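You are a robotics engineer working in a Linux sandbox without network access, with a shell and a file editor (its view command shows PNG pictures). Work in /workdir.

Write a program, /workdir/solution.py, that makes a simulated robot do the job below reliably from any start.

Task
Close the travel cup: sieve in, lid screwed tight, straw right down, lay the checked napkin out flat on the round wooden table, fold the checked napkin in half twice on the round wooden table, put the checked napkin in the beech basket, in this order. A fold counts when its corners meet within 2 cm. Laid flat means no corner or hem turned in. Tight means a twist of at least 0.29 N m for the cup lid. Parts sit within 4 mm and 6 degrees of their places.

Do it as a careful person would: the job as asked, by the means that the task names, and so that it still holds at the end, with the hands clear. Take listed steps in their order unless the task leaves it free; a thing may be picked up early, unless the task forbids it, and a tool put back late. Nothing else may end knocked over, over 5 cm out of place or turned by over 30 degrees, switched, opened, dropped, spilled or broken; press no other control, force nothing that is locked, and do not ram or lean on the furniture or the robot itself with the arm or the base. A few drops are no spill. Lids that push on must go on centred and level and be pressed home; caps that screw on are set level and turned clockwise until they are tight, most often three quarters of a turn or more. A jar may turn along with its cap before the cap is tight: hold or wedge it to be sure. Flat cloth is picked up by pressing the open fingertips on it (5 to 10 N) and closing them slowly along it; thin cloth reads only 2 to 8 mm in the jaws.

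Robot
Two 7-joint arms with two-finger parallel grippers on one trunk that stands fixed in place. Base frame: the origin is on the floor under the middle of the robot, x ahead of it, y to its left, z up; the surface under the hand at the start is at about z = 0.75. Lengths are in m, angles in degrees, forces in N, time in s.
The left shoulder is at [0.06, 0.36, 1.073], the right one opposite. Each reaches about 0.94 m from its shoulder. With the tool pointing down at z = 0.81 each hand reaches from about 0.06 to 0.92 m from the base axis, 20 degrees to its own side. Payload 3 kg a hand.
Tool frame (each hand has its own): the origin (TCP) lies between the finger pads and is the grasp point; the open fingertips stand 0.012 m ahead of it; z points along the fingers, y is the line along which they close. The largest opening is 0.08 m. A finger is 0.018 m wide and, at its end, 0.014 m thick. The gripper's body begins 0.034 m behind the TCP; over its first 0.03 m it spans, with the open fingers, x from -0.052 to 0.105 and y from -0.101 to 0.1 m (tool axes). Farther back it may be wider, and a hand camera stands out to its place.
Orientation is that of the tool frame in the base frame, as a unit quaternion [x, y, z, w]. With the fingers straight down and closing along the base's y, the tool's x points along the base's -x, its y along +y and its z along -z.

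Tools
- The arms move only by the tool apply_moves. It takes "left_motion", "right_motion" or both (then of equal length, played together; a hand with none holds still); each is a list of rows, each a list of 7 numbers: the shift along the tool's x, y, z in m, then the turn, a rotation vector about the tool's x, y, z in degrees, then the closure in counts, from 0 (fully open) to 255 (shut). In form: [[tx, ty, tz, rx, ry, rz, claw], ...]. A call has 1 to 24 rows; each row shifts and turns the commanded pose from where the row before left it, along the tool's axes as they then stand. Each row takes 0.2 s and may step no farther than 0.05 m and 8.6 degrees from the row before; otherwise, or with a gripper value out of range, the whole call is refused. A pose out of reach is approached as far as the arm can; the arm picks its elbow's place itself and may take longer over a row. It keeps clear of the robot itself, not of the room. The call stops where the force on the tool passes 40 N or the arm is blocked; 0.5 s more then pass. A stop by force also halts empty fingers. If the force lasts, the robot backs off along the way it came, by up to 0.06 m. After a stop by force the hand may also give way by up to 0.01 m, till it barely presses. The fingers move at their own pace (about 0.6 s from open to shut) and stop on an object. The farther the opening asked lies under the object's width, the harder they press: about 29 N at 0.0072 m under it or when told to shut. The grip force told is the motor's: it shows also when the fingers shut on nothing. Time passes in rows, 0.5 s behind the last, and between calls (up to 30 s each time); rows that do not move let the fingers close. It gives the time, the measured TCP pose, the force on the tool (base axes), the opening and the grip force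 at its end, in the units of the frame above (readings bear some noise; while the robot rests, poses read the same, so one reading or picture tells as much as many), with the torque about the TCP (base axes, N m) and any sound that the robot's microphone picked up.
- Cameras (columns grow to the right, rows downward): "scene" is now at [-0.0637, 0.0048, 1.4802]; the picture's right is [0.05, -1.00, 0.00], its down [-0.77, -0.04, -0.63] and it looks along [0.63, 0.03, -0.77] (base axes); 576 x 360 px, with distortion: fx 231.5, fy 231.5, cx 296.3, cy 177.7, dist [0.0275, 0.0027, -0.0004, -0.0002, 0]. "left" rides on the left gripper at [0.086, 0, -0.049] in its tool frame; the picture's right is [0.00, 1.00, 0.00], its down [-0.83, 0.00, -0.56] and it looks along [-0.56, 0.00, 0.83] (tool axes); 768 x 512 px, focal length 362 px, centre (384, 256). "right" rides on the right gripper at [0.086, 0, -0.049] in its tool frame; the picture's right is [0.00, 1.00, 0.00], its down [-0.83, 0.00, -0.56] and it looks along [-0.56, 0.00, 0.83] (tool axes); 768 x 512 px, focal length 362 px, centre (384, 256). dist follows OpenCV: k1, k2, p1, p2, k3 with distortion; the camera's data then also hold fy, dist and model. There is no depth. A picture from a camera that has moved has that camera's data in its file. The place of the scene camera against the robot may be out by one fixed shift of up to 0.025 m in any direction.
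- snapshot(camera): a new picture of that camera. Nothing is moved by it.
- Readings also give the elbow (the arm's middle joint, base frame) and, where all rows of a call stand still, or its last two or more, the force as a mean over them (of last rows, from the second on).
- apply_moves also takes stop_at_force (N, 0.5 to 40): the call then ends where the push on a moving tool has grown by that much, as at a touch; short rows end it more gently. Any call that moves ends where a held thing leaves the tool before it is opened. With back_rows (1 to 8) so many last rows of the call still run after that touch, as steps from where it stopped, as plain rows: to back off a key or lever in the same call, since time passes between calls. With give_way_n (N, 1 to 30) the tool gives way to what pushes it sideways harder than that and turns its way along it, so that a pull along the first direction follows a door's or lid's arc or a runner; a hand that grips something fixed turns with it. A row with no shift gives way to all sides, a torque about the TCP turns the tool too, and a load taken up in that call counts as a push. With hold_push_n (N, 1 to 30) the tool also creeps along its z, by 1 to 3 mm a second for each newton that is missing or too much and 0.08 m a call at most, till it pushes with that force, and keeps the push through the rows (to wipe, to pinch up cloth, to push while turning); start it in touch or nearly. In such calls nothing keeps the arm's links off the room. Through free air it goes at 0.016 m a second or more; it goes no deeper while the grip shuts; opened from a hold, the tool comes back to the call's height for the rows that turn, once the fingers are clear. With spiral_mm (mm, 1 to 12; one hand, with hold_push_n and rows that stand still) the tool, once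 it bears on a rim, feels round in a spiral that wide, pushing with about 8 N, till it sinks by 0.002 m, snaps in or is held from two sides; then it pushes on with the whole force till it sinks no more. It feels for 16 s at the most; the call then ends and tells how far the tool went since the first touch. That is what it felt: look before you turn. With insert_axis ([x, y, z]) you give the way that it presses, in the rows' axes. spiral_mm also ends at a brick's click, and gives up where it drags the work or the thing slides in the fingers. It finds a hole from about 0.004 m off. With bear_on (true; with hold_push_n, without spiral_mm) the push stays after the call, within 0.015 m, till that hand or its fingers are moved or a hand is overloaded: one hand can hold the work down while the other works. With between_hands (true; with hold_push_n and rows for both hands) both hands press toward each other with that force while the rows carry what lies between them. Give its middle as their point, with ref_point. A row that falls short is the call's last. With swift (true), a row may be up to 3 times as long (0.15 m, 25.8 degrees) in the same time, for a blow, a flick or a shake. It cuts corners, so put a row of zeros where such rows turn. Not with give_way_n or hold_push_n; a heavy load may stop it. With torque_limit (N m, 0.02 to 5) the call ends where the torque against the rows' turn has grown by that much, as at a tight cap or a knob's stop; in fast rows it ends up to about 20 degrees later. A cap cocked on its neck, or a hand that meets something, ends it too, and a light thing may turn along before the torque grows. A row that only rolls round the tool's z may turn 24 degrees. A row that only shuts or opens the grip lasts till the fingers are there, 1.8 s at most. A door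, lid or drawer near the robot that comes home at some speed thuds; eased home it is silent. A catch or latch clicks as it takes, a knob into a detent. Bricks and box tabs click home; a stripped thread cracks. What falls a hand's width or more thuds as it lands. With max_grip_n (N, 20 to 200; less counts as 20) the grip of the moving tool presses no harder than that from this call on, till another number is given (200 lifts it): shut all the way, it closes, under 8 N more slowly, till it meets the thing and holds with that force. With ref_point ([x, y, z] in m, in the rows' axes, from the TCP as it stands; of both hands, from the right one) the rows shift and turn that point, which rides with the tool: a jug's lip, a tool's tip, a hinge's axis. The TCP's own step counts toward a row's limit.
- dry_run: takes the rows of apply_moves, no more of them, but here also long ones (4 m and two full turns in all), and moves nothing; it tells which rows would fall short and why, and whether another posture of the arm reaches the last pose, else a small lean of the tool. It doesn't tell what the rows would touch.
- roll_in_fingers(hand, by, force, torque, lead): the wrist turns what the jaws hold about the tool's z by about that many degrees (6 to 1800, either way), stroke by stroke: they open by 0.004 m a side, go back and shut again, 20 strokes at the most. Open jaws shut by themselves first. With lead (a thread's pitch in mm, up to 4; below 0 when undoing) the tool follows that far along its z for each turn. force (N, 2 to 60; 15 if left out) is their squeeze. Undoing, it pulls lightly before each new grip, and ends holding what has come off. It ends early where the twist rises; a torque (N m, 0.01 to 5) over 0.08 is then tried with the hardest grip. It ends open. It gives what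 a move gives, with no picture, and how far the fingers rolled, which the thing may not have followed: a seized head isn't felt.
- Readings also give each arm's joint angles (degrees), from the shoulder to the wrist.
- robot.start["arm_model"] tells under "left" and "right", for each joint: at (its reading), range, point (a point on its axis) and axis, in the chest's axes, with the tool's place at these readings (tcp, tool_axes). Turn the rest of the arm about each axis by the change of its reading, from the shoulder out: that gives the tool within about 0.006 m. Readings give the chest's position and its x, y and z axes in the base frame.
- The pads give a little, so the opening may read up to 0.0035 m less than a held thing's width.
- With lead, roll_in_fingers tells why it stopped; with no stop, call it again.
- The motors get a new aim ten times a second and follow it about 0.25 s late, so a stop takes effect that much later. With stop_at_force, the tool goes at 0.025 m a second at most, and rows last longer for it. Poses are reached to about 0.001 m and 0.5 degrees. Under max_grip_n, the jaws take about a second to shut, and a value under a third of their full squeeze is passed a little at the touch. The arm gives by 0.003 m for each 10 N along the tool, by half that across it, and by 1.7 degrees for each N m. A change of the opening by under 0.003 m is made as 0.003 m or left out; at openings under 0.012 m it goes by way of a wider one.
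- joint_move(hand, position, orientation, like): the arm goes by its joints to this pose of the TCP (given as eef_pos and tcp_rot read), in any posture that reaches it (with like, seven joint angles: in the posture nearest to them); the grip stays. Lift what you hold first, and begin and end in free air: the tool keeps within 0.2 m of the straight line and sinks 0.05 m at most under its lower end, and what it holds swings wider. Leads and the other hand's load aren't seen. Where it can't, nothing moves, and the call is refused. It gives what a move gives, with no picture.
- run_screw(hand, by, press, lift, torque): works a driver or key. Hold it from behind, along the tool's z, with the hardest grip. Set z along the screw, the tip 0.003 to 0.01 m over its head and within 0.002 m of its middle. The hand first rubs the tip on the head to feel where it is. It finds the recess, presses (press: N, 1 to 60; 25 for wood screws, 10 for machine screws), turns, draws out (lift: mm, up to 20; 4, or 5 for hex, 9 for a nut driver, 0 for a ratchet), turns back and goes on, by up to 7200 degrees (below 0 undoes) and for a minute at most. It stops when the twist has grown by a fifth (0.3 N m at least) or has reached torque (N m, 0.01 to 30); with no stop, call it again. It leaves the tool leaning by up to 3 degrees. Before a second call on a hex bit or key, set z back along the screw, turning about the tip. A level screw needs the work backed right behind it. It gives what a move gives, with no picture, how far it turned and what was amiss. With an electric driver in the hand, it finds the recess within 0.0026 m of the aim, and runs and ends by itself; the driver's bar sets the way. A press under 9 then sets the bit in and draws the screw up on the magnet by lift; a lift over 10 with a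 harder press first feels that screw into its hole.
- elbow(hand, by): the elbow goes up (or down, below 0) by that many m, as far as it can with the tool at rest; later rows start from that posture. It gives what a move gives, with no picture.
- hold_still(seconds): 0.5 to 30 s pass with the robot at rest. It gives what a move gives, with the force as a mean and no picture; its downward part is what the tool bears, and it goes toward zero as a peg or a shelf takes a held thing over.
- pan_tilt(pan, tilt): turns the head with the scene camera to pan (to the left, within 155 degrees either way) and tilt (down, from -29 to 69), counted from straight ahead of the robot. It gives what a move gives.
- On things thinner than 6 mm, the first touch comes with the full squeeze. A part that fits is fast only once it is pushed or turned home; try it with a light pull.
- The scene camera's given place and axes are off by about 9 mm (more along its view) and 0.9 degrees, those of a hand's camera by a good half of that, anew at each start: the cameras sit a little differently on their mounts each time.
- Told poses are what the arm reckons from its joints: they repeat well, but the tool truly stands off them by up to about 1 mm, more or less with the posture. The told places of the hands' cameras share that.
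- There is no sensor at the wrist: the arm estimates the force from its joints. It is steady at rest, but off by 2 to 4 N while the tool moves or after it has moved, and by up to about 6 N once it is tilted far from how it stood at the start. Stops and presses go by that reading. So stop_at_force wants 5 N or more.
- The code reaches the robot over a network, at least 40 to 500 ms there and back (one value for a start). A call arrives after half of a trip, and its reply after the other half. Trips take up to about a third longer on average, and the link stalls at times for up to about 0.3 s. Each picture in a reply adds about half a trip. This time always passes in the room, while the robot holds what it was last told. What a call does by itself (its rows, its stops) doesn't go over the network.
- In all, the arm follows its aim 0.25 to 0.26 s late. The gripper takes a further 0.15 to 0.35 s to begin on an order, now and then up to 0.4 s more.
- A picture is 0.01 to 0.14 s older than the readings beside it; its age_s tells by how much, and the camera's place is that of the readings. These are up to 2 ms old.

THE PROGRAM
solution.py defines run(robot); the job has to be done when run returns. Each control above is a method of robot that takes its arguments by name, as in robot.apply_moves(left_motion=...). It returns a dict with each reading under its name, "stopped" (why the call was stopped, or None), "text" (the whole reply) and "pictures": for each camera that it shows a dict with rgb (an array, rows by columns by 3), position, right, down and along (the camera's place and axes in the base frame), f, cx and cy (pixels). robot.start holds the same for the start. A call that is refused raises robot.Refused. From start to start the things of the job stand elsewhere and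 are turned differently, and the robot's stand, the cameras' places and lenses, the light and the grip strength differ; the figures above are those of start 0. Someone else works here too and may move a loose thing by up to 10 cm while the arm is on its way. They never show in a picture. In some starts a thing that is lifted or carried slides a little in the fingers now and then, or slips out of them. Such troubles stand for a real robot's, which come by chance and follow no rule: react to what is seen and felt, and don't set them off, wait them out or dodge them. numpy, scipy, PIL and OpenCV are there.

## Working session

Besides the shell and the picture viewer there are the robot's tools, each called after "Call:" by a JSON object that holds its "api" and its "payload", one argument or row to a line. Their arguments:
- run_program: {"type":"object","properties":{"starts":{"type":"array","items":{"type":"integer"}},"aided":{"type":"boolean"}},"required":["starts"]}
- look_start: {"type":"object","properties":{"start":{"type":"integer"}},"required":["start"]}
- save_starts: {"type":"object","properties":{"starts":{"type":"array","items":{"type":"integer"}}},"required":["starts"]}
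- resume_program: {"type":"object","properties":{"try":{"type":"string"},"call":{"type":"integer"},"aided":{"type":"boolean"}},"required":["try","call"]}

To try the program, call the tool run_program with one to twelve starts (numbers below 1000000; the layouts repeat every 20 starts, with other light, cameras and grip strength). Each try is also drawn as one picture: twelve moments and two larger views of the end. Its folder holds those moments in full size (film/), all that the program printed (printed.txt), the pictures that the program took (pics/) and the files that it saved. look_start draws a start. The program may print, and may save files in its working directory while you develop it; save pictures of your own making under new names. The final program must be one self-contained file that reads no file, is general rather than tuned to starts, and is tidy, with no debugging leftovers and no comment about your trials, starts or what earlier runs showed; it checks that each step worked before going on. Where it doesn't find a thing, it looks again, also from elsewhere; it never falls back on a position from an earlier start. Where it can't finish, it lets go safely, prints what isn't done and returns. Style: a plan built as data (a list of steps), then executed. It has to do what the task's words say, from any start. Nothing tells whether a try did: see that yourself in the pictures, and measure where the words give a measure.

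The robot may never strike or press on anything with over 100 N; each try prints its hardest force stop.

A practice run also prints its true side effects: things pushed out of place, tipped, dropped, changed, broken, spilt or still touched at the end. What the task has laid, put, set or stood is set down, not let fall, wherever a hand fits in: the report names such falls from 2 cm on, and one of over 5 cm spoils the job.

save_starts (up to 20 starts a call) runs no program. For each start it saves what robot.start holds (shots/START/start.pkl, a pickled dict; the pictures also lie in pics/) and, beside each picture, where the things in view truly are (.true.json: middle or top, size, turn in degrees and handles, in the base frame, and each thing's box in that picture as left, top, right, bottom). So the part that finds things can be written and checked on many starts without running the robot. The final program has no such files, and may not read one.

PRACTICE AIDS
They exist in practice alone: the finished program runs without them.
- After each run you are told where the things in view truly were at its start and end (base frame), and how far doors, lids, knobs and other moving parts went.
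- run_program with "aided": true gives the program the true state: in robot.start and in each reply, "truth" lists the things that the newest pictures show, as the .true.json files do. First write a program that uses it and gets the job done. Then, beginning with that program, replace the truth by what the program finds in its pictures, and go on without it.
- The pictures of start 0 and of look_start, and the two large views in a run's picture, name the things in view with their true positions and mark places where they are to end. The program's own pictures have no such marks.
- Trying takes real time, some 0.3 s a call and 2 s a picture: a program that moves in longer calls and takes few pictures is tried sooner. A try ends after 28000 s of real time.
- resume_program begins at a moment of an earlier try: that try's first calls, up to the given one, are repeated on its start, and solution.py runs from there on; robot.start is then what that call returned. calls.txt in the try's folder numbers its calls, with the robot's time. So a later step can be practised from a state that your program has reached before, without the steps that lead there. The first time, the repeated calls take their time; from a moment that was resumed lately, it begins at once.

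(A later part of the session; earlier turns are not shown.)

```bash
cd /workdir && cat tools/base1.py tools/cloth1.py
```

```text
import time, builtins, re
import numpy as np, cv2
from scipy import ndimage as ndi
from scipy.spatial.transform import Rotation as Rot
def log(*a):
    with open('log.txt','a') as f: builtins.print(*a,file=f)
np.set_printoptions(precision=4,suppress=True,linewidth=170)
MID={'left':100.,'right':240.}
def wrap(a,mid=0,per=360): return (a-mid+per/2)%per-per/2+mid
def u(a): return np.array([np.cos(np.radians(a)),np.sin(np.radians(a)),0])
def heading(v): return np.degrees(np.arctan2(v[1],v[0]))
def claw(w): return int(round(255*(1-w/0.08)))
Z=np.array([0,0,1.])
def frame(az,lean=(0,0)):
    """camera side toward az; fingers lean from straight down toward the horizontal vector lean (degrees)"""
    return Rot.from_rotvec([lean[1],-lean[0],0],degrees=True).as_matrix()@np.stack([u(az),u(az-90),-Z],1)
def angles(R,h):
    z=R[:,2]; n=np.hypot(z[0],z[1]); lean=z[:2]/max(n,1e-9)*np.degrees(np.arctan2(n,-z[2]))
    return wrap(heading(Rot.from_rotvec([-lean[1],lean[0],0],degrees=True).apply(R[:,0])),MID[h]),lean
class Bot:
    def __init__(s,robot):
        s.r=robot; s.last=robot.start
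        s.aim={h:np.r_[s.seen(h),robot.start[h+'_width'] if robot.start[h+'_grasp_force']<3 else 0] for h in MID}
    def pos(s,h): return np.array(s.last[h+'_eef_pos'])
    def rot(s,h): return Rot.from_quat(s.last[h+'_tcp_rot']).as_matrix()
    def width(s,h): return s.last[h+'_width']
    def seen(s,h):
        az,lean=angles(s.rot(h),h); return np.r_[s.pos(h),az,lean]
    def target(s,h,a,w):
        a=a.copy()
        if 'p' in w: a[:len(w['p'])]=w['p']
        if 'z' in w: a[2]=w['z']
        if 'd' in w: a[:3]+=w['d']
        if 'az' in w: a[3]=wrap(w['az'],MID[h])
        if 'turn' in w: a[3]+=w['turn']
        if 'lean' in w: a[4:6]=np.array(w['lean'])[:2]
        if 'w' in w: a[6]=w['w']
        return a
    def move(s,ways,step=0.04,turn=8,**kw):
        path={h:[s.aim[h]] for h in ways}
        for k in range(max(map(len,ways.values()))):
            ws={h:ways[h][k] if k<len(ways[h]) else {} for h in ways}
            to={h:s.target(h,path[h][-1],ws[h]) for h in ways}
            n=1
            for h in ways:
                d=to[h]-path[h][-1]; n=max(n,ws[h].get('n',1),np.linalg.norm(d[:3])/step,(abs(d[3])+np.linalg.norm(d[4:6]))/turn)
            n=int(np.ceil(n-1e-6))
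            for h in ways: path[h]+=list(np.linspace(path[h][-1],to[h],n+1)[1:])
        def row(a,c):
            R=frame(a[3],a[4:6])
            return [*map(float,R.T@(c[:3]-a[:3])),*map(float,Rot.from_matrix(R.T@frame(c[3],c[4:6])).as_rotvec(degrees=True)),claw(c[6])]
        for i in range(0,len(path[h])-1,24):
            part={h:path[h][i:i+25] for h in ways}
            s.last=s.r.apply_moves(**{h+'_motion':list(map(row,p,p[1:])) for h,p in part.items()},**kw)
            stop=s.last['stopped']
            for h,p in part.items():
                now=s.seen(h); aim=p[-1].copy()
                if stop:
                    k=min(int(re.search(r'row (\d+)',stop).group(1)),len(p)-1) if re.search(r'row (\d+)',stop) else len(p)-1
                    aim=p[k].copy(); d=(p[k]-p[k-1])[:3]
                    if "row's line" in stop and d@d>0: aim+=(p[k]-p[k-1])*np.r_[np.ones(6),0]*((now[:3]-aim[:3])@d)/(d@d)
                    else: aim[:6]=now
                elif 'hold_push_n' in kw: aim[:3]+=frame(aim[3],aim[4:6])[:,2]*((now[:3]-aim[:3])@frame(aim[3],aim[4:6])[:,2]+0.0003*kw['hold_push_n'])
                elif np.linalg.norm(s.last[h+'_force'])<5:
                    if np.abs(now[:3]-aim[:3]).max()>0.0016: aim[:3]=now[:3]
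                    if np.abs(now[3:]-aim[3:6]).max()>1: aim[3:6]=now[3:]
                s.aim[h]=aim
            if stop: break
        for h in ways: s.show(h,path[h][-1])
        return stop
    def go(s,h,*way,**kw): return s.move({h:way},**kw)
    def swing(s,h,w,like=None):
        a=s.target(h,s.aim[h],w)
        s.last=s.r.joint_move(hand=h,position=list(map(float,a[:3])),orientation=list(map(float,Rot.from_matrix(frame(a[3],a[4:6])).as_quat())),**({'like':like} if like else {}))
        s.aim[h][:6]=a[:6]; s.show(h,a)
    def show(s,h,to=None):
        L=s.last; a=s.seen(h); e='' if to is None else f"e={np.round((a-to[:6])[:3]*1000,1).tolist()}{np.round((a-to[:6])[3:6],1).tolist()}"
        extra=[l for l in L['text'].split('\n') if not l.startswith(('left','right','time','chest','head','truth','stopped'))]
        log(f"t={L['time']:.1f} {h[0]} {np.round(a[:3],4).tolist()} az={a[3]:.0f} {e} F={L[h+'_force']} T={L[h+'_ft_torque'][2]} w={L[h+'_width']} g={L[h+'_grasp_force']} q={[round(x) for x in L[h+'_joint angles']]} {(L['stopped'] or '').split('; the commanded')[0][:200]} {str(extra)[:400] if extra else ''}".replace(', ',','))
SHOULDER={'left':np.array([0.06,0.36,1.073]),'right':np.array([0.06,-0.36,1.073])}
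def spare_reach(h,p,R):
    d=p-0.207*R[:,2]-SHOULDER[h]; along=d@R[:,2]
    return 0.719-np.hypot(along,np.sqrt(d@d-along**2)-0.088)
def hand_boxes(w):
    y=w/2
    return np.array([[-.031,.031,-.102,.102,-.11,-.034],[-.053,0,-.019,.019,-.085,-.043],[.068,.106,-.016,.016,-.075,-.034],[0,.08,-.008,.008,-.10,-.05],
      [-.046,.046,-.02,.02,-.3,-.1],[-.036,.036,-.036,.036,-.3,-.1],[-.02,.02,-.046,.046,-.3,-.1],[-.01,.01,y,y+.015,-.01,.012],[-.01,.01,-y-.015,-y,-.01,.012],[-.012,.012,y,y+.026,-.034,-.008],[-.012,.012,-y-.026,-y,-.034,-.008]])
def clearance(points,p,R,w):
    q=((points-p)@R)[:,None,:]; B=hand_boxes(w)
    return np.linalg.norm(np.maximum(np.maximum(B[:,0::2]-q,q-B[:,1::2]),0),axis=2).min()
def post(xy,r,z0,z1):
    return np.array([[*(xy[:2]+r*u(a)[:2]),z] for a in range(0,360,20 if r>0.01 else 90) for z in np.arange(z1,z0,-0.01)])
def best_grasp(h,p,w,points,rise,like=240):
    best=None
    for tilt in (0,4,-4,8,-8,12,-12,18,-18,25,-25):
        for az in np.arange(MID[h]-135,MID[h]+136,5):
            lean=tilt*u(az)[:2]; R=frame(az,lean)
            if min(spare_reach(h,p+d*Z,R) for d in (0,rise))<0.004: continue
            c=min(clearance(points,p+d*Z,R,w) for d in np.arange(0,0.2,0.02))
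            score=min(c,0.014)-0.0008*abs(tilt)-1e-5*abs(az-like)
            if best is None or score>best[0]: best=score,c,az,lean
        if best and best[1]>0.006 and tilt<=0: break
    return best[1:]
def look(target,dist,az,lean=(0,0),row=0):
    """tool place whose camera has target at dist, row degrees above the middle of its picture"""
    R=frame(az,lean); a=np.radians(34.2-row)
    return dict(p=np.array(target)-R@(np.array([0.086,0,-0.049])+dist*np.array([-np.sin(a),0,np.cos(a)])),az=az,lean=lean)
def truth(r,name):
    for x in r.get('truth',[]):
        if x['name']==name: return x
IDS={0.5548: 0, 0.4359: 1, 0.5278: 2, 0.5493: 3, 0.6294: 4, 0.6533: 5, 0.5137: 6, 0.5022: 7, 0.591: 8, 0.509: 9, 0.5123: 10, 0.4705: 11, 0.6115: 12, 0.5555: 13, 0.5399: 14, 0.5135: 15, 0.5473: 16, 0.5563: 17, 0.5921: 18, 0.606: 19}
def project(c,P):
    D=np.asarray(P,float)-c['position']; z=D@c['along']; x=D@c['right']/z; y=D@c['down']/z
    return np.stack([c['cx']+c['f']*x,c['cy']+c['f']*y],-1)
def cloth(c,O,res=0.001):
    x0,y0=O[0]+0.3,O[1]-0.7
    X,Y=np.meshgrid(x0+res*np.arange(550),y0+res*np.arange(650),indexing='ij')
    P=np.stack([X,Y,np.full_like(X,0.751)],-1); uv=project(c,P).astype(np.float32)-0.5
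    uv[((P-c['position'])@c['along'])<0.01]=-9
    im=cv2.remap(cv2.GaussianBlur(c['rgb'].astype(np.float32),(0,0),0.8),uv[...,0],uv[...,1],cv2.INTER_LINEAR)+2
    R,G,B=im.transpose(2,0,1); t=(2*G-R-B)/(R+G+B)
    green=cv2.morphologyEx(((G>1.15*R)&(G>1.2*B)).astype(np.uint8),cv2.MORPH_OPEN,np.ones((3,3)))
    dist=cv2.distanceTransform(1-green,cv2.DIST_L2,5)
    ring=(dist>18)&(dist<40)&(R>5)
    m=(t>np.median(t[ring])+0.06)&(dist<16)
    lab,n=ndi.label(ndi.binary_fill_holes(m)); k=1+np.argmax(ndi.sum(green,lab,range(1,n+1)))
    ct=max(cv2.findContours((lab==k).astype(np.uint8),cv2.RETR_EXTERNAL,cv2.CHAIN_APPROX_NONE)[0],key=len)[:,0,::-1]*res+[x0,y0]
    s=np.r_[0,np.cumsum(np.linalg.norm(np.diff(ndi.gaussian_filter1d(ct,1.5,axis=0,mode='wrap'),axis=0),axis=1))]; ss=np.arange(0,s[-1],0.001)
    return np.stack([np.interp(ss,s,ct[:,i]) for i in (0,1)],1)
def corners(ct):
    a=np.roll(ct,15,0)-ct; b=np.roll(ct,-15,0)-ct
    sg=np.sign(np.sum(ct[:,0]*np.roll(ct[:,1],-1)-ct[:,1]*np.roll(ct[:,0],-1)))
    ang=np.degrees(np.arctan2(sg*(b[:,0]*a[:,1]-b[:,1]*a[:,0]),(a*b).sum(1)))%360
    out=[]
    for i in np.nonzero((ang==ndi.minimum_filter1d(ang,31,mode='wrap'))&(ang<145))[0]:
        L=[]
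        for sgn in(-1,1):
            p=ct[(i+sgn*np.arange(4,30))%len(ct)]; m=p.mean(0); U,S,Vt=np.linalg.svd(p-m,full_matrices=False)
            L.append((m,Vt[0]*np.sign(Vt[0]@(m-ct[i])),S[1]/np.sqrt(len(p))))
        k=np.linalg.lstsq(np.stack([L[0][1],-L[1][1]],1),L[1][0]-L[0][0],rcond=None)[0]; tip=L[0][0]+k[0]*L[0][1]
        d=L[0][1]+L[1][1]
        out.append(dict(tip=tip,az=np.degrees(np.arctan2(d[1],d[0])),angle=np.degrees(np.arccos(L[0][1]@L[1][1])),gap=np.linalg.norm(ct-tip,axis=1).min(),res=max(L[0][2],L[1][2])))
    return out

def reaching(h,p,az,lean=(0,0),spare=0.008):
    out=(p-SHOULDER[h])[:2]; out/=np.linalg.norm(out)
    ts=np.arange(0,66,1.); sp=np.array([spare_reach(h,p,frame(az,lean+t*out)) for t in ts])
    t=ts[np.argmax(sp>=spare)] if sp.max()>=spare else ts[np.argmax(sp)]
    return dict(p=p,az=az,lean=lean+t*out)
```

```bash
cd /workdir && cat tmp/e13.py; cat tmp/e9.py
```

```text
# variant: release, two-layer pinches in turn, basket
V={0:(0,'0123',0),2:(1,'1230',1),3:(2,'2301',2),6:(0,'3012',1),8:(0,'1023',2),14:(2,'0213',0),
   5:(0,'1203',0),15:(2,'0321',1),1:(0,'2103',2),4:(1,'3102',0),10:(0,'0132',1),9:(2,'1302',2)}
TWO={'0':dict(e=-0.004,w=0.05,asym=1,tilt=2.8),'1':dict(e=0.008,w=0.046,asym=1,peel=0.014,tilt=1.5),'2':dict(e=0.008,w=0.046,asym=0,peel=0.014,tilt=1.5),'3':dict(e=-0.012,w=0.07,asym=0,tilt=2.2)}
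def run(robot):
    b=Bot(robot); LR=('left','right'); SG={'left':1,'right':-1}
    rel,order,bk=V[IDS[robot.start['left_eef_pos'][0]]]
    O=np.array(truth(robot.start,'round wooden table')['top'])-[0.833,-0.381,0.75]
    def say(*a): builtins.print(*a,end='; '); log('SAY',*a)
    def at(*p): return O+np.array(p)
    def xy(p,z): return np.r_[p[:2],z]
    def mm(v): return str(np.round(np.array(v)*1000).astype(int).tolist()).replace(' ','')
    def nap(cam='scene'):
        r=robot.snapshot(camera=cam); x=truth(r,'checked napkin')
        if x is None: return nap()
        T=np.array(x['own_corners']); log('NAP',cam,mm(T-O),x['lies_open'],x['top_z'],mm(np.array(x['corners'])-O)); return T,x,r['pictures'][cam]
    S=0.013; E=0.006; W=0.042; OFF=E+W
    def land(h,p,az,w,lean=(0,0),F=10,z=0.7615):
        b.go(h,dict(p=xy(p,0.83),az=az,lean=lean,w=w),dict(z=0.785),dict(z=z+0.008,n=2),dict(z=z,n=2))
        b.go(h,dict(n=3),hold_push_n=F)
    def pinch(h,c,phi,az,e=E,w=W,asym=0,peel=0,tilt=0.3):
        d=u(phi); p=c+(e+w/2)*d
        if peel:
            land(h,p-peel*d,az,w,-6*d[:2],8,0.766); b.go(h,dict(d=peel*d),step=0.005,hold_push_n=8)
            b.go(h,dict(lean=tilt*d,d=-0.004*Z-0.0015*d),dict(n=3),turn=2.5,hold_push_n=10); robot.snapshot(camera=h)
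        else: land(h,p,az,w,tilt*d[:2])
        if asym: b.go(h,dict(w=0.013,d=(w-0.013)/2*d,n=int((w-0.013)/0.0045)),dict(w=0,d=0.005*d),dict(n=2),hold_push_n=10)
        else: b.go(h,dict(w=0),dict(n=2),hold_push_n=10)
        for k in range(2):
            if b.last[h+'_grasp_force']>10: break
            say('weak',b.width(h),b.last[h+'_grasp_force']); b.go(h,dict(d=0.002*Z),dict(w=0.012),dict(w=0),dict(n=2))
        b.go(h,dict(z=0.778,lean=(0,0)))
        return b.width(h)>0.0008
    def grab(h,c,phi,side,az=None,**kw):
        az=phi+90*side if az is None else az
        for k in range(3):
            if pinch(h,c-side*S*u(phi+90),phi,az,**kw): robot.snapshot(camera=h); return
            say('miss',h[0]); b.go(h,dict(z=0.79)); kw['w']=kw.get('w',W)+0.005
        raise StopIteration
    def release(hs,phi,w=W,rel=rel):
        d=u(phi)
        if rel==0:
            b.move({h:[dict(z=0.763)] for h in hs},step=0.006)
            b.move({h:[dict(w=0.013,d=-0.0065*d),dict(w=w+0.004,d=-(w-0.009)/2*d,n=int((w-0.009)/0.0045)),dict(n=1)] for h in hs},hold_push_n=7); way=[]
        if rel==1: way=[dict(z=0.7655),dict(w=w+0.004,d=-w/2*d,n=6),dict(n=1)]
        if rel==2: way=[dict(z=0.770),dict(w=w),dict(d=-0.002*Z),dict(d=-(w+0.01)*d)]
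        b.move({h:way+[dict(z=0.80)] for h in hs},step=0.01)
    def slide(h,p,d,az,w=0,turn=0):
        land(h,p,az,w,F=8); b.go(h,dict(d=xy(d,0),turn=turn,n=2),dict(n=1),step=0.012,turn=4,hold_push_n=8); b.go(h,dict(z=0.82))
    def pair(c,z,phi,half,spread=0):
        return {h:reaching(h,xy(c+SG[h]*half*u(phi+90),z),phi+90*SG[h],-SG[h]*spread*u(phi+90)[:2]) for h in LR}
    def fly(keys,step=0.025,spread=0,**kw):
        K=np.array([np.r_[c[:2],z,phi,half] for c,z,phi,half in keys]); pts=[K[0]]
        for a,c in zip(K,K[1:]): pts+=list(np.linspace(a,c,2+int((np.linalg.norm((c-a)[:3])+abs(c[3]-a[3])*0.003)/step))[1:])
        ps=[pair(np.r_[k[:2],0],k[2],k[3],k[4],spread) for k in pts]
        stop=b.move({h:[p[h] for p in ps] for h in LR},step=step*1.5,**kw)
        if kw: return stop
        if stop: say(stop[:80]); raise StopIteration
        for h in LR:
            d=np.linalg.norm(b.pos(h)-ps[-1][h]['p'])
            if d>0.005: say('short',h[0],round(d,3))
    def held():
        d=b.pos('left')-b.pos('right'); return (b.pos('left')+b.pos('right'))/2,heading(d)-90,np.linalg.norm(d)/2
    def taut(c,z,phi,g):
        st=fly([(c,z,phi,g+0.008)],stop_at_force=5); g2=held()[2]-0.003; say('half',round(g2,4),bool(st)); fly([(c,z,phi,g2)]); return g2
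    view=look(at(0.56,-0.37,0.75),0.36,180,24*u(180)[:2],8)
    def clear():
        b.move({h:[dict(d=0.14*Z,w=0.08)] for h in LR})
        b.move({'left':[dict(p=at(0.36,0.03,1.0),lean=(0,0),az=90)],'right':[dict(z=1.0),view]})
    def again():
        b.go('right',dict(z=0.95,w=0.08),view); return nap('right')
    def layfold(c,phi,L,spread=0):
        top=0.762+L; c0,phi0,g=held()
        fly([(c0,0.80,phi0,g),(c0+0.04*u(phi0),0.90,phi0,g),(c0+0.05*u(phi0),top+0.03,phi0,g),(c-0.005*u(phi),top+0.025,phi,g)],spread=spread); b.move({h:[dict(n=4)] for h in LR}); nap()
        fly([(c-0.005*u(phi),top+0.025,phi,g),(c+0.005*u(phi),top-0.012,phi,g),(c+0.06*u(phi),top-0.055,phi,g),(c+0.18*u(phi),top-0.165,phi,g)],0.02,spread)
        nap('left'); return nap('right')[0],g
    def back(c,phi,c1,phi1,g,L,off,spread=0):
        fly([(c+0.18*u(phi),0.762+L-0.165,phi,g),(c1+0.125*u(phi1),0.865,phi1,g),(c1+(off+0.02)*u(phi1),0.815,phi1,g),(c1+off*u(phi1),0.78,phi1,g)],0.02,spread); nap('left'); nap('right')
    try:
        b.move({'left':[dict(p=at(0.40,0.05,1.0),az=90)],'right':[dict(p=at(0.46,-0.35,0.95),az=195)]})
        D=at(0.457,-0.339,0.75); d=0.0
        while spare_reach('left',xy(D+d*u(105)+0.027*u(-30)+S*u(-120),0.76),frame(60))<0.012: d+=0.005
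        if d: slide('right',D+0.028*u(-70),d*u(105),200,0.012)
        def seen():
            T,x,pic=again(); cs=corners(cloth(pic,O)); a=[min(cs,key=lambda k:np.linalg.norm(k['tip']-p[:2]))['az'] for p in T]; say('seen',mm((T-O)[2:,:2]),round(a[2]),round(a[3])); return T,a
        T,a=seen()
        b.move({'left':[dict(p=at(0.42,-0.2,0.98),az=70)],'right':[dict(p=at(0.55,-0.55,1.03))]})
        grab('left',T[3],a[3]+45,1); b.go('left',dict(p=at(0.455,-0.215,0.79),az=80),step=0.02)
        view0=view; view=look(at(0.50,-0.50,0.75),0.30,230,20*u(230)[:2],8); T,a=seen(); view=view0
        b.go('right',dict(p=at(0.47,-0.52,0.90),az=290,lean=(0,0)))
        grab('right',T[2],a[2]-45,-1)
        g=0.165-S; Y=-0.367; L=0.33-OFF; c0,phi0,g0=held()
        fly([(c0,0.80,phi0,min(g0,g-0.012)),(at(0.47,Y,0),0.92,0,g-0.012),(at(0.48,Y,0),1.12,0,g-0.012)],0.03); g=taut(at(0.48,Y,0),1.12,0,g)
        X=0.745
        while spare_reach('left',at(X,Y+g,1.05),frame(90,reaching('left',at(X,Y+g,1.05),90)['lean']))<0.003: X-=0.005
        fly([(at(0.48,Y,0),1.12,0,g),(at(X,Y,0),1.08,0,g)],0.03); b.move({h:[dict(n=3)] for h in LR}); nap()
        fly([(at(X,Y,0),1.08,0,g),(at(X-0.003,Y,0),1.04,0,g),(at(X-0.135,Y,0),0.935,0,g),(at(X-0.235,Y,0),0.84,0,g),(at(X-L+0.005,Y,0),0.795,0,g),(at(X-L-0.003,Y,0),0.78,0,g)]); nap('left'); nap('right')
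        release(LR,0); clear()
        T,x,_=nap('right'); say('FLAT',x['lies_open'],round(X,3),mm((T-O)[:,:2]))
        if x['lies_open']<0.85: return
        short=0.40-(T[3]-O)[0]
        if short>0.008:
            slide('right',(T[0]+T[1])/2-0.02*u(0),(short+0.005)*u(0),180,0.08); T,x,_=again(); say('PULLED',x['lies_open'],mm((T-O)[:,:2]))
        phi=heading(T[3]-T[2])-90
        b.move({'left':[dict(p=at(0.42,-0.2,0.98),az=90)],'right':[dict(p=at(0.42,-0.53,0.92),az=270,lean=(0,0))]})
        grab('left',T[3],phi,1); grab('right',T[2],phi,-1)
        phi=57; c=at(0.395,-0.32,0)+0.165*u(phi-90)
        T,g=layfold(c,phi,L)
        c1=(T[0]+T[1])/2; phi1=heading(T[0]-T[1])-90; say('hem',mm((c1-c)[:2]),round(phi1-phi),mm(np.linalg.norm(T[0]-T[1])))
        back(c,phi,c1,phi1,g,L,OFF); release(LR,phi1); clear()
        def err(T): return mm([[(T[i]-T[j])@u(phi1+k) for k in (0,90)] for i,j in ((3,0),(2,1))])
        T,x,_=nap('right'); say('FOLD1',err(T),x['top_z'])
        did=0
        for i,j,k in ((3,0,-45),(2,1,45)):
            if np.linalg.norm(T[i]-T[j])>0.006: slide('right',T[i]+0.028*u(phi1+k),T[j]-T[i],phi1+180+k*(k>0)); did=1
        if did: T,x,_=again(); say('SLID',err(T),x['top_z'])
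        phi=heading(T[1]-T[0]); n=u(phi+90)
        b.move({'left':[dict(p=at(0.42,-0.05,0.98),az=phi+90)],'right':[dict(p=at(0.40,-0.40,0.92),az=phi-90,lean=(0,0))]})
        for k in order:
            kw=TWO[k]; c=T[3] if kw.get('peel') else T[0]
            c=c+n*(max(T[0]@n,T[3]@n)-c@n+S)
            ok=pinch('right',c,phi,phi-90,**kw); b.go('right',dict(z=0.795)); T2,_,_=nap('right')
            say('two',k,err(T),b.width('right'),mm(T2[[0,3],2]-0.75))
            if ok and min(T2[[0,3],2])>0.765: break
            b.go('right',dict(z=0.778))
            if ok: release(['right'],phi,kw['w'],0)
            b.go('right',dict(z=0.85,w=0.08)); T,_,_=nap('right')
        else: return
        off=kw['e']+kw['w']; L=0.33-off
        FL=T[0]+0.152*n; b.go('right',dict(z=0.778))
        grab('left',FL,phi,1,e=0.006,w=off-0.006,asym=kw['asym'])
        c=at(0.40,-0.36,0); T,g=layfold(c,0,L)
        c1=(T[1]+T[2])/2; say('hem2',mm((c1-c)[:2]),mm(T[1]-T[2]),round(g,3)); c1=c1+(S+g)*u(90)
        back(c,0,c1,0,g,L,off); release(LR,0,kw['w']); clear()
        T,x,_=nap('right'); say('FOLD2',mm((T-T.mean(0))[:,:2]),x['top_z'])
        K=T.mean(0); far=np.array(x['corners'])[:,0].max()
        m=np.r_[far,K[1]+0.078,0]
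        kw=[dict(e=-0.006,w=0.06,asym=1,tilt=4),dict(e=-0.012,w=0.06,asym=0,tilt=4),dict(e=-0.006,w=0.08,asym=1,tilt=3.5)][bk]
        b.go('right',dict(p=xy(m,0.95),az=270,lean=(0,0)))
        grab('right',m,180,0,az=270,**kw); say('four',b.width('right')); hang=far-K[0]-kw['e']-kw['w']
        b.go('right',dict(p=xy(m-0.07*u(0),0.82)),dict(p=xy(m-0.1*u(0),0.97)),dict(p=at(0.575,-0.656,0.97)),dict(n=4),step=0.025); nap()
        b.go('right',dict(p=at(0.575,-0.656,0.767+hang)),dict(p=at(0.575+hang*0.7,-0.656,0.775+hang*0.45)),dict(p=at(0.575+hang,-0.656,0.785)),step=0.02)
        nap('right'); b.go('right',dict(z=0.778),dict(w=0.06,d=0.02*u(0),n=5),dict(n=1),dict(z=0.85)); b.go('right',look(at(0.65,-0.656,0.75),0.3,180,24*u(180)[:2],8))
        T,x,_=nap('right'); say('BASKET',mm((T-T.mean(0))[:,:2]),x['top_z'])
    except StopIteration: say('gave up')
def run(robot):
    b=Bot(robot); H='right'; t0=time.time()
    O=np.array(truth(robot.start,'round wooden table')['top'])-[0.833,-0.381,0.75]
    def at(*p): return O+np.array(p)
    say=lambda *a: builtins.print(*a,end='; ')
    go=lambda *w,**k: b.go(H,*w,**k)
    W={}; tilt={}
    def note(r):
        for x in r['truth']:
            k=x['name'].split()[-1]
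            if k in('cup','sieve','lid','straw','tray'): W[k]=np.array(x['centre']); tilt[k]=x['tilt']
        log('TRUTH',' '.join(f"{x['name'].split()[-1]}{np.round((x['centre']-O)*1000).astype(int).tolist()}t{x.get('tilt')}y{x.get('yaw'):.0f}".replace(', ',',') for x in r['truth'] if x['name'].split()[-1] in W))
    def see(c='right'):
        r=robot.snapshot(camera=c); note(r); p=r['pictures'][c]; R=b.rot(H)
        if c==H: log('MOUNT',R.T@(np.array(p['position'])-b.pos(H)),R.T@p['along'],b.last[H+'_eef_pos'],b.last[H+'_tcp_rot'])
    note(robot.start)
    SIZE={'cup':(0.027,0.06),'sieve':(0.027,0.02),'lid':(0.031,0.02),'straw':(0.004,0.095)}
    def others(k): return np.vstack([post(W[j],r,W[j][2]-h,W[j][2]+h) for j,(r,h) in SIZE.items() if j!=k]+([post(block,0.02,0.75,0.794)] if k!='straw' else []))
    block=W['straw'].copy()
    def pick(k,dz,w,held,grip,top,like):
        for n in range(4):
            if tilt[k]>10: say(k,'lies',tilt[k],W[k]-O); see('scene'); raise StopIteration
            P=W[k].copy(); c,az,lean=best_grasp(H,P+dz*Z,w,others(k),0.045 if k=='straw' else 0.15,like); log('GRASP',k,c,az,lean)
            safe=max(0.95,P[2]+SIZE[k][1]+0.022)
            go(dict(z=max(b.aim[H][2],0.97)) if b.aim[H][2]<0.965 else {},dict(p=P[:2],z=safe,az=az,lean=lean,w=w)); see()
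            def moved():
                d=np.linalg.norm((W[k]-P)[:2])
                if d>0.003: say(k,'moved',np.round((W[k]-P)*1000),'at z',b.pos(H)[2])
                return d>0.003
            if moved(): continue
            if k!='straw':
                stop=go(dict(z=P[2]+SIZE[k][1]+0.025)); see()
                if moved() or stop: continue
            stop=go(dict(z=P[2]+dz),stop_at_force=7); see()
            if moved() or stop: say(stop); continue
            go(dict(w=0),max_grip_n=grip)
            if abs(b.width(H)-held)>0.003: say(k,'width',b.width(H)); go(dict(w=w)); go(dict(z=0.97)); see(); continue
            stop=go(dict(d=0.045*Z),step=0.015) or (go(dict(z=top)) if k!='straw' else go(dict(p=0.7*P[:2]+0.3*W['cup'][:2],z=1.02),dict(p=0.5*P[:2]+0.5*W['cup'][:2],z=top)))
            if not stop: see(); stop=go(dict(p=W['cup'][:2],az=like if k=='lid' else az,lean=np.linalg.norm(lean)*np.sign(lean@u(az)[:2])*u(like if k=='lid' else az)))
            if not stop and b.width(H)>0.002: return
            say(k,'lost at',b.pos(H)-O); go(dict(w=0.08)); go(look(at(0.64,-0.1,0.8),0.29,200,(0,0),15)); see(); see('scene'); say('now',W[k]-O,tilt[k])
        raise StopIteration
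    def over(k,z):
        see(); off=W[k]-b.pos(H); say(k,'off',np.round(off*1000),tilt[k]); go(dict(p=(W['cup']-off)[:2],z=z)); see()
        if np.linalg.norm((W[k]-W['cup'])[:2])>0.0025: say('again',np.round((W[k]-W['cup'])*1000)); go(dict(d=(W['cup']-W[k])*[1,1,0]))
    try:
        b.go('left',dict(p=at(0.45,0.2,1.05)))
        for tgt,dist,az,t in(((0.62,-0.1,0.8),0.29,115,0),((0.62,-0.24,0.8),0.29,115,0),((0.6,-0.3,0.78),0.25,200,-20),((0.62,-0.14,0.8),0.29,200,-20),((0.55,-0.2,0.8),0.33,200,10),((0.62,-0.1,0.8),0.29,290,0),((0.56,-0.26,0.78),0.29,300,0),((0.62,-0.16,0.8),0.3,350,-10)):
            go(look(at(*tgt),dist,az,t*u(az)[:2],15)); see()
        pick('sieve',0.0205,0.07,0.0453,20,0.94,320); over('sieve',0.925)
        go(dict(z=0.87),step=0.01,stop_at_force=7); say('z',b.pos(H)[2])
        go(dict(w=0.07)); go(dict(z=0.97)); see()
        pick('lid',0.005,0.08,0.0603,200,0.95,350); over('lid',0.925)
        go(dict(z=0.87),step=0.01,stop_at_force=7); say('z',b.pos(H)[2]); go(dict(w=0.08)); see()
        C=W['cup']*[1,1,0]+0.818*Z; az=-10
        b.go('left',dict(p=at(0.47,0.12,1.0),az=60,lean=85*u(60)),dict(p=C-0.12*u(az)+[0,0.05,0.08],az=az,lean=90*u(az)),dict(p=C-0.07*u(az))); see('left')
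        stop=b.go('left',dict(p=C),stop_at_force=7); see('left'); see('scene')
        if stop or np.linalg.norm(b.pos('left')-C)>0.004: say('left short',b.pos('left')-C,stop); raise StopIteration
        b.go('left',dict(w=0),max_grip_n=200); see(); say('hold',b.width('left'),b.last['left_grasp_force'])
        z=b.pos(H)[2]
        for k in range(9):
            go(dict(p=W['lid'][:2],z=z,az=380,lean=(0,0)),turn=15); go(dict(w=0))
            done=go(dict(turn=-60,d=-0.0007*Z),turn=3,torque_limit=0.45); z=b.pos(H)[2]; b.show('left'); see()
            if done:
                say('stroke',k,b.last[H+'_ft_torque'][2],done[:90])
                for lim in (0.15,0.15):
                    go(dict(turn=-8),turn=1,torque_limit=lim); b.show('left'); see()
            go(dict(w=0.08))
            if done: break
        go(dict(z=1.0)); b.go('left',dict(w=0.08)); b.go('left',dict(p=C-0.08*u(az)),dict(p=C-0.13*u(az)+0.07*Z)); see()
        pick('straw',0.076,0.04,0.0074,20,1.10,200); over('straw',1.09); see('left')
        go(dict(z=0.92),step=0.01,stop_at_force=8); say('z',b.pos(H)[2])
        go(dict(w=0.05)); go(dict(d=0.07*Z)); see()
    except StopIteration: say('gave up')
```

```bash
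cd /workdir && for s in 3 5 8 9 15; do echo "== $s"; cat runs/013_start$s/printed.txt | head -c 1500; echo; ls runs/013_start$s/pics/*.png | wc -l; done; cat tools/montage.py tools/sh.py; ls runs/013_start9 runs/013_start9/pics | head -120 | tr '\n' ' '
```

```text
== 3
seen [[546,-540],[446,-290]] 125 -78; seen [[440,-506],[445,-197]] 78 -65; half 0.1479 True; FLAT 0.95 0.745 [[738,-194],[731,-526],[407,-528],[411,-210]]; weak 0.0042 5.9; weak 0.0027 6.7; short l 0.031; short r 0.015; short l 0.255; short r 0.266; hem [3,19] -7 322; FOLD1 [[0,-21],[-4,15]] 0.78; SLID [[0,-23],[-11,19]] 0.774; two 2 [[0,-23],[-11,19]] 0.0023 [1,22]; weak 0.0199 0.2; two 3 [[-5,-22],[-11,19]] 0.0032 [30,49]; short l 0.186; short r 0.143; short l 0.123; short r 0.189; hem2 [159,-39] [26,-1,1] 0.062; short l 0.138; short r 0.143; FOLD2 [[-24,-11],[28,12],[5,13],[-9,-13]] 0.798; weak 0.0047 8.8; weak 0.0029 6.9; four 0.0029; BASKET [[-47,2],[-76,83],[136,-19],[-14,-64]] 0.813; 
35
== 5
seen [[447,-514],[430,-214]] 79 -81; seen [[416,-497],[453,-197]] 68 -76; half 0.15 True; FLAT 0.93 0.71 [[703,-196],[697,-525],[417,-536],[376,-215]]; PULLED 0.96 [[729,-196],[727,-526],[411,-535],[399,-214]]; weak 0.0044 8.5; hem [0,10] -1 320; FOLD1 [[34,-12],[2,-8]] 0.771; SLID [[35,-7],[2,-3]] 0.776; two 1 [[35,-7],[2,-3]] 0.0024 [10,33]; two 2 [[65,-9],[4,-4]] 0.0037 [21,42]; miss l; miss l; miss l; gave up; 
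26
== 8
seen [[544,-540],[446,-288]] 122 -79; seen [[438,-503],[448,-196]] 77 -76; half 0.1492 True; FLAT 0.93 0.745 [[732,-216],[707,-541],[386,-514],[400,-216]]; weak 0.0041 3.7; hem [5,5] -8 310; FOLD1 [[5,-15],[14,-6]] 0.774; SLID [[4,-17],[14,3]] 0.774; weak 0.0076 8.1; two 1 [[4,-17],[14,3]] 0.0018 [36,28]; weak 0.0426 0.1; miss l; miss l; miss l; gave up; 
22
== 9
seen [[558,-537],[450,-304]] 135 -77; seen [[433,-505],[452,-197]] 70 -34; weak 0.0022 4.6; half 0.149 True; FLAT 0.95 0.745 [[739,-192],[736,-520],[413,-528],[413,-203]]; weak 0.0044 4.8; hem [-1,8] 0 326; FOLD1 [[9,-4],[-1,-6]] 0.785; SLID [[18,-4],[-4,-6]] 0.772; weak 0.0289 0.1; two 1 [[18,-4],[-4,-6]] 0.0048 [2,32]; weak 0.0314 4.0; weak 0.0044 9.8; two 3 [[18,-13],[-7,-4]] 0.0033 [1,30]; weak 0.0118 1.1; two 0 [[18,-13],[-10,-1]] 0.0033 [10,33]; two 2 [[20,-10],[-10,-1]] 0.0044 [1,36]; 
30
== 15
seen [[472,-525],[432,-230]] 89 -79; seen [[432,-504],[453,-196]] 73 -72; half 0.1507 True; FLAT 0.89 0.7 [[697,-196],[683,-529],[380,-525],[369,-216]]; PULLED 0.94 [[732,-197],[717,-529],[395,-523],[400,-205]]; weak 0.005 5.1; weak 0.0025 5.9; hem [12,18] 2 328; FOLD1 [[8,-17],[-6,8]] 0.774; SLID [[7,-21],[-16,11]] 0.772; weak 0.0198 0.5; two 0 [[7,-21],[-16,11]] 0.0029 [16,43]; weak 0.0263 0.1; miss l; weak 0.023 1.3; miss l; weak 0.0464 0.0; miss l; gave up; 
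22
import sys,cv2,numpy as np
def montage(files,out,cols,scale=1.0,labels=None):
    ims=[]
    for i,f in enumerate(files):
        im=cv2.imread(f) if isinstance(f,str) else f.copy()
        if scale!=1: im=cv2.resize(im,None,fx=scale,fy=scale,interpolation=cv2.INTER_AREA if scale<1 else cv2.INTER_CUBIC)
        lab=labels[i] if labels else (f[-28:] if isinstance(f,str) else str(i))
        cv2.putText(im,lab,(4,14),0,0.45,(0,0,0),3);cv2.putText(im,lab,(4,14),0,0.45,(0,255,255),1)
        ims.append(im)
    h=max(i.shape[0] for i in ims);w=max(i.shape[1] for i in ims)
    rows=(len(ims)+cols-1)//cols
    M=np.zeros((rows*h,cols*w,3),np.uint8)
    for k,im in enumerate(ims):
        M[k//cols*h:k//cols*h+im.shape[0],k%cols*w:k%cols*w+im.shape[1]]=im
    cv2.imwrite(out,M)
if __name__=='__main__':
    montage(sys.argv[4:],sys.argv[1],int(sys.argv[2]),float(sys.argv[3]))
import sys,re
prev={}
for l in open(sys.argv[1]):
    l=l.rstrip()
    if l.startswith('MOUNT'): continue
    if l.startswith('TRUTH'):
        d={re.match('[a-z]+',t).group():t for t in l.split()[1:]}
        ch=[t for k,t in d.items() if prev.get(k)!=t]; prev.update(d)
        if ch: print('  *',' '.join(ch))
        continue
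    if len(sys.argv)<3: l=re.sub(r' q=\[[^]]*\]','',l)
    l=re.sub(r'stopped in row (\d+)[^:]*: ',r'row\1:',l).replace('the force on the tool changed by as much as was asked','touch').replace('the torque','torque')
    print(l[:330])
runs/013_start9: calls.txt film film.png log.txt pics printed.txt solution.py  runs/013_start9/pics: 000_left.json 000_left.png 000_right.json 000_right.png 000_scene.json 000_scene.png 009_right.json 009_right.png 017_left.json 017_left.png 021_right.json 021_right.png 030_right.json 030_right.png 038_scene.json 038_scene.png 040_left.json 040_left.png 042_right.json 042_right.png 048_right.json 048_right.png 057_left.json 057_left.png 064_right.json 064_right.png 068_scene.json 068_scene.png 070_left.json 070_left.png 071_right.json 071_right.png 074_left.json 074_left.png 075_right.json 075_right.png 082_right.json 082_right.png 094_right.json 094_right.png 101_right.json 101_right.png 108_right.json 108_right.png 114_right.json 114_right.png 124_right.json 124_right.png 131_right.json 131_right.png 139_right.json 139_right.png 145_right.json 145_right.png 151_right.json 151_right.png 155_right.json 155_right.png 162_right.json 162_right.png 
```

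```bash
cd /workdir && P=runs/013_start9/pics; python3 tools/montage.py tmp/m.png 3 0.62 $P/048_right.png $P/068_scene.png $P/070_left.png $P/071_right.png $P/075_right.png $P/082_right.png $P/094_right.png $P/101_right.png $P/108_right.png $P/124_right.png $P/131_right.png $P/162_right.png
```

```text
(no output)
```

View /workdir/tmp/m.png

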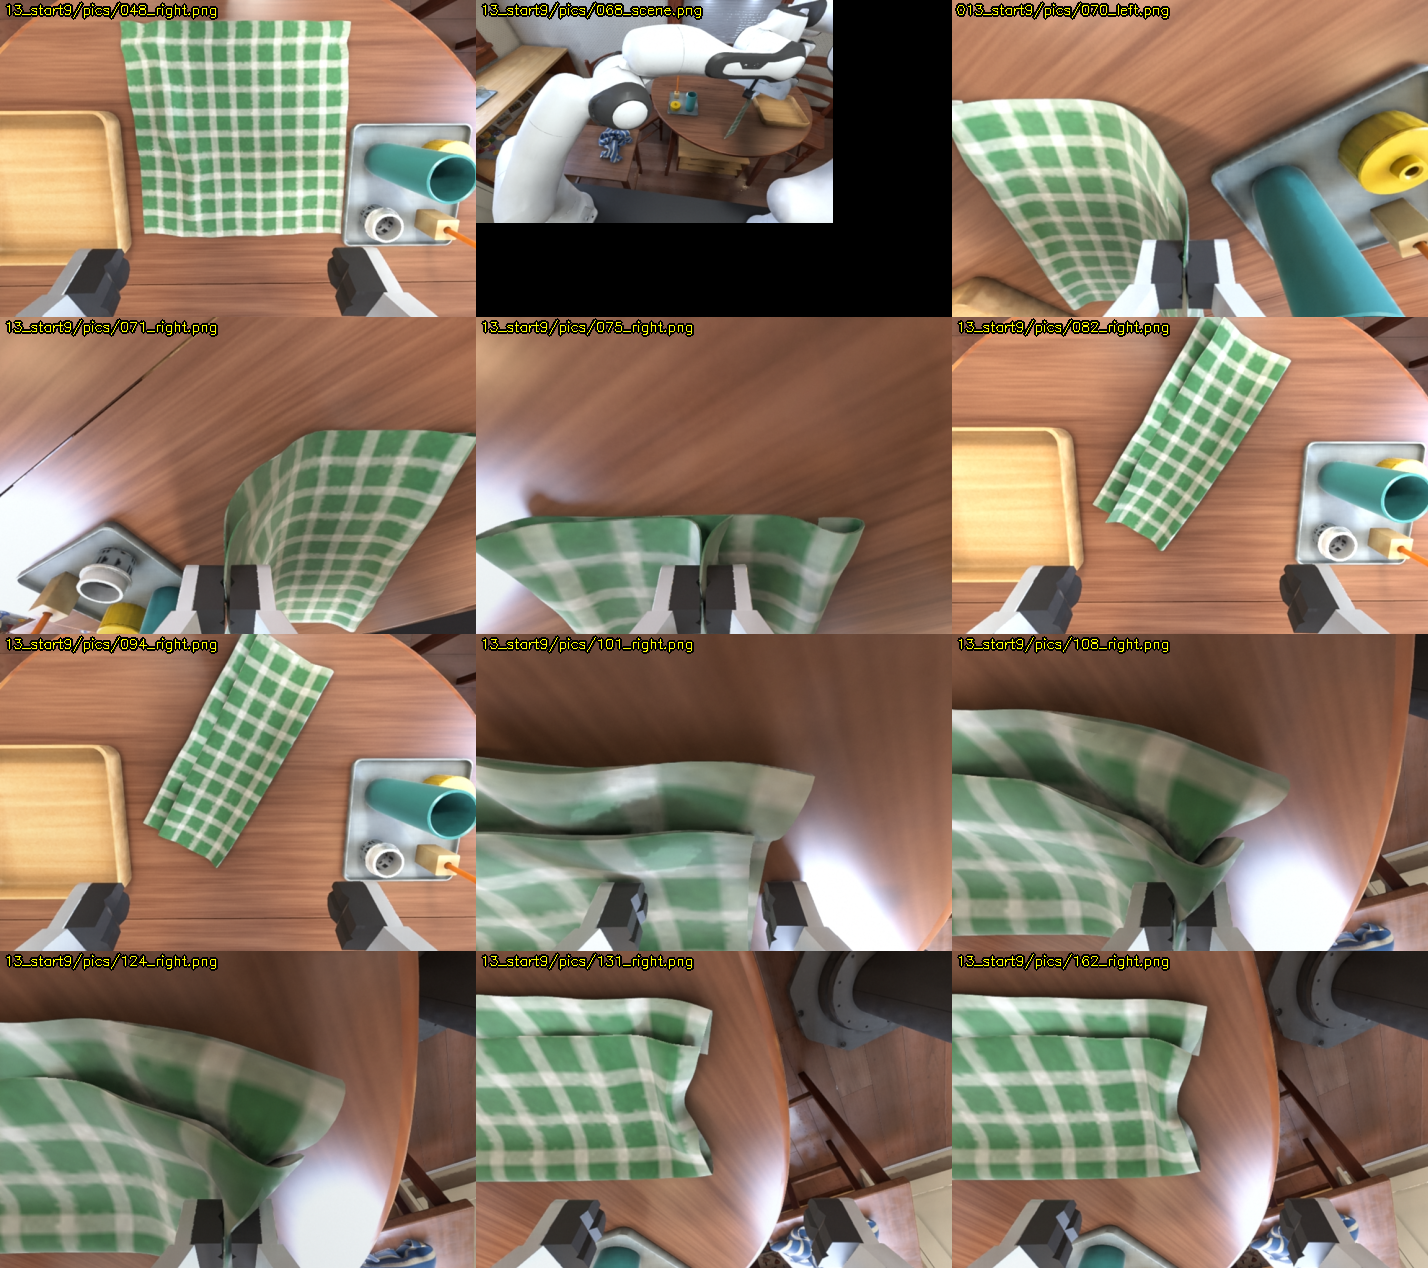

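```bash
cd /workdir && for s in 3 5 8 15; do ls runs/013_start$s/pics/*.png | xargs -n1 basename | tr '\n' ' '; echo; done
```

```text
000_left.png 000_right.png 000_scene.png 009_right.png 017_left.png 021_right.png 029_right.png 037_scene.png 040_left.png 041_right.png 047_right.png 059_left.png 066_right.png 070_scene.png 072_left.png 073_right.png 076_left.png 077_right.png 083_right.png 095_right.png 102_right.png 107_right.png 114_right.png 122_right.png 129_left.png 132_scene.png 134_left.png 135_right.png 137_left.png 138_right.png 144_right.png 154_right.png 158_scene.png 160_right.png 163_right.png 
000_left.png 000_right.png 000_scene.png 009_right.png 016_left.png 020_right.png 028_right.png 036_scene.png 039_left.png 040_right.png 048_right.png 055_right.png 063_left.png 071_right.png 076_scene.png 078_left.png 079_right.png 082_left.png 083_right.png 092_right.png 104_right.png 111_right.png 115_right.png 122_right.png 127_right.png 132_right.png 
000_left.png 000_right.png 000_scene.png 009_right.png 017_left.png 021_right.png 029_right.png 037_scene.png 040_left.png 041_right.png 049_right.png 058_left.png 065_right.png 070_scene.png 072_left.png 073_right.png 076_left.png 077_right.png 086_right.png 098_right.png 105_right.png 111_right.png 
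000_left.png 000_right.png 000_scene.png 009_right.png 017_left.png 021_right.png 029_right.png 037_scene.png 040_left.png 041_right.png 047_right.png 055_right.png 066_left.png 072_right.png 077_scene.png 079_left.png 080_right.png 083_left.png 084_right.png 090_right.png 102_right.png 112_right.png 
```

```bash
cd /workdir && R=runs/013_start; python3 tools/montage.py tmp/m.png 4 0.52 ${R}3/pics/047_right.png ${R}3/pics/083_right.png ${R}3/pics/114_right.png ${R}3/pics/129_left.png  ${R}5/pics/055_right.png ${R}5/pics/092_right.png ${R}5/pics/122_right.png ${R}5/pics/132_right.png ${R}8/pics/049_right.png ${R}8/pics/086_right.png ${R}8/pics/105_right.png ${R}8/pics/111_right.png ${R}15/pics/055_right.png ${R}15/pics/090_right.png ${R}15/pics/102_right.png ${R}15/pics/112_right.png
```

```text
(no output)
```

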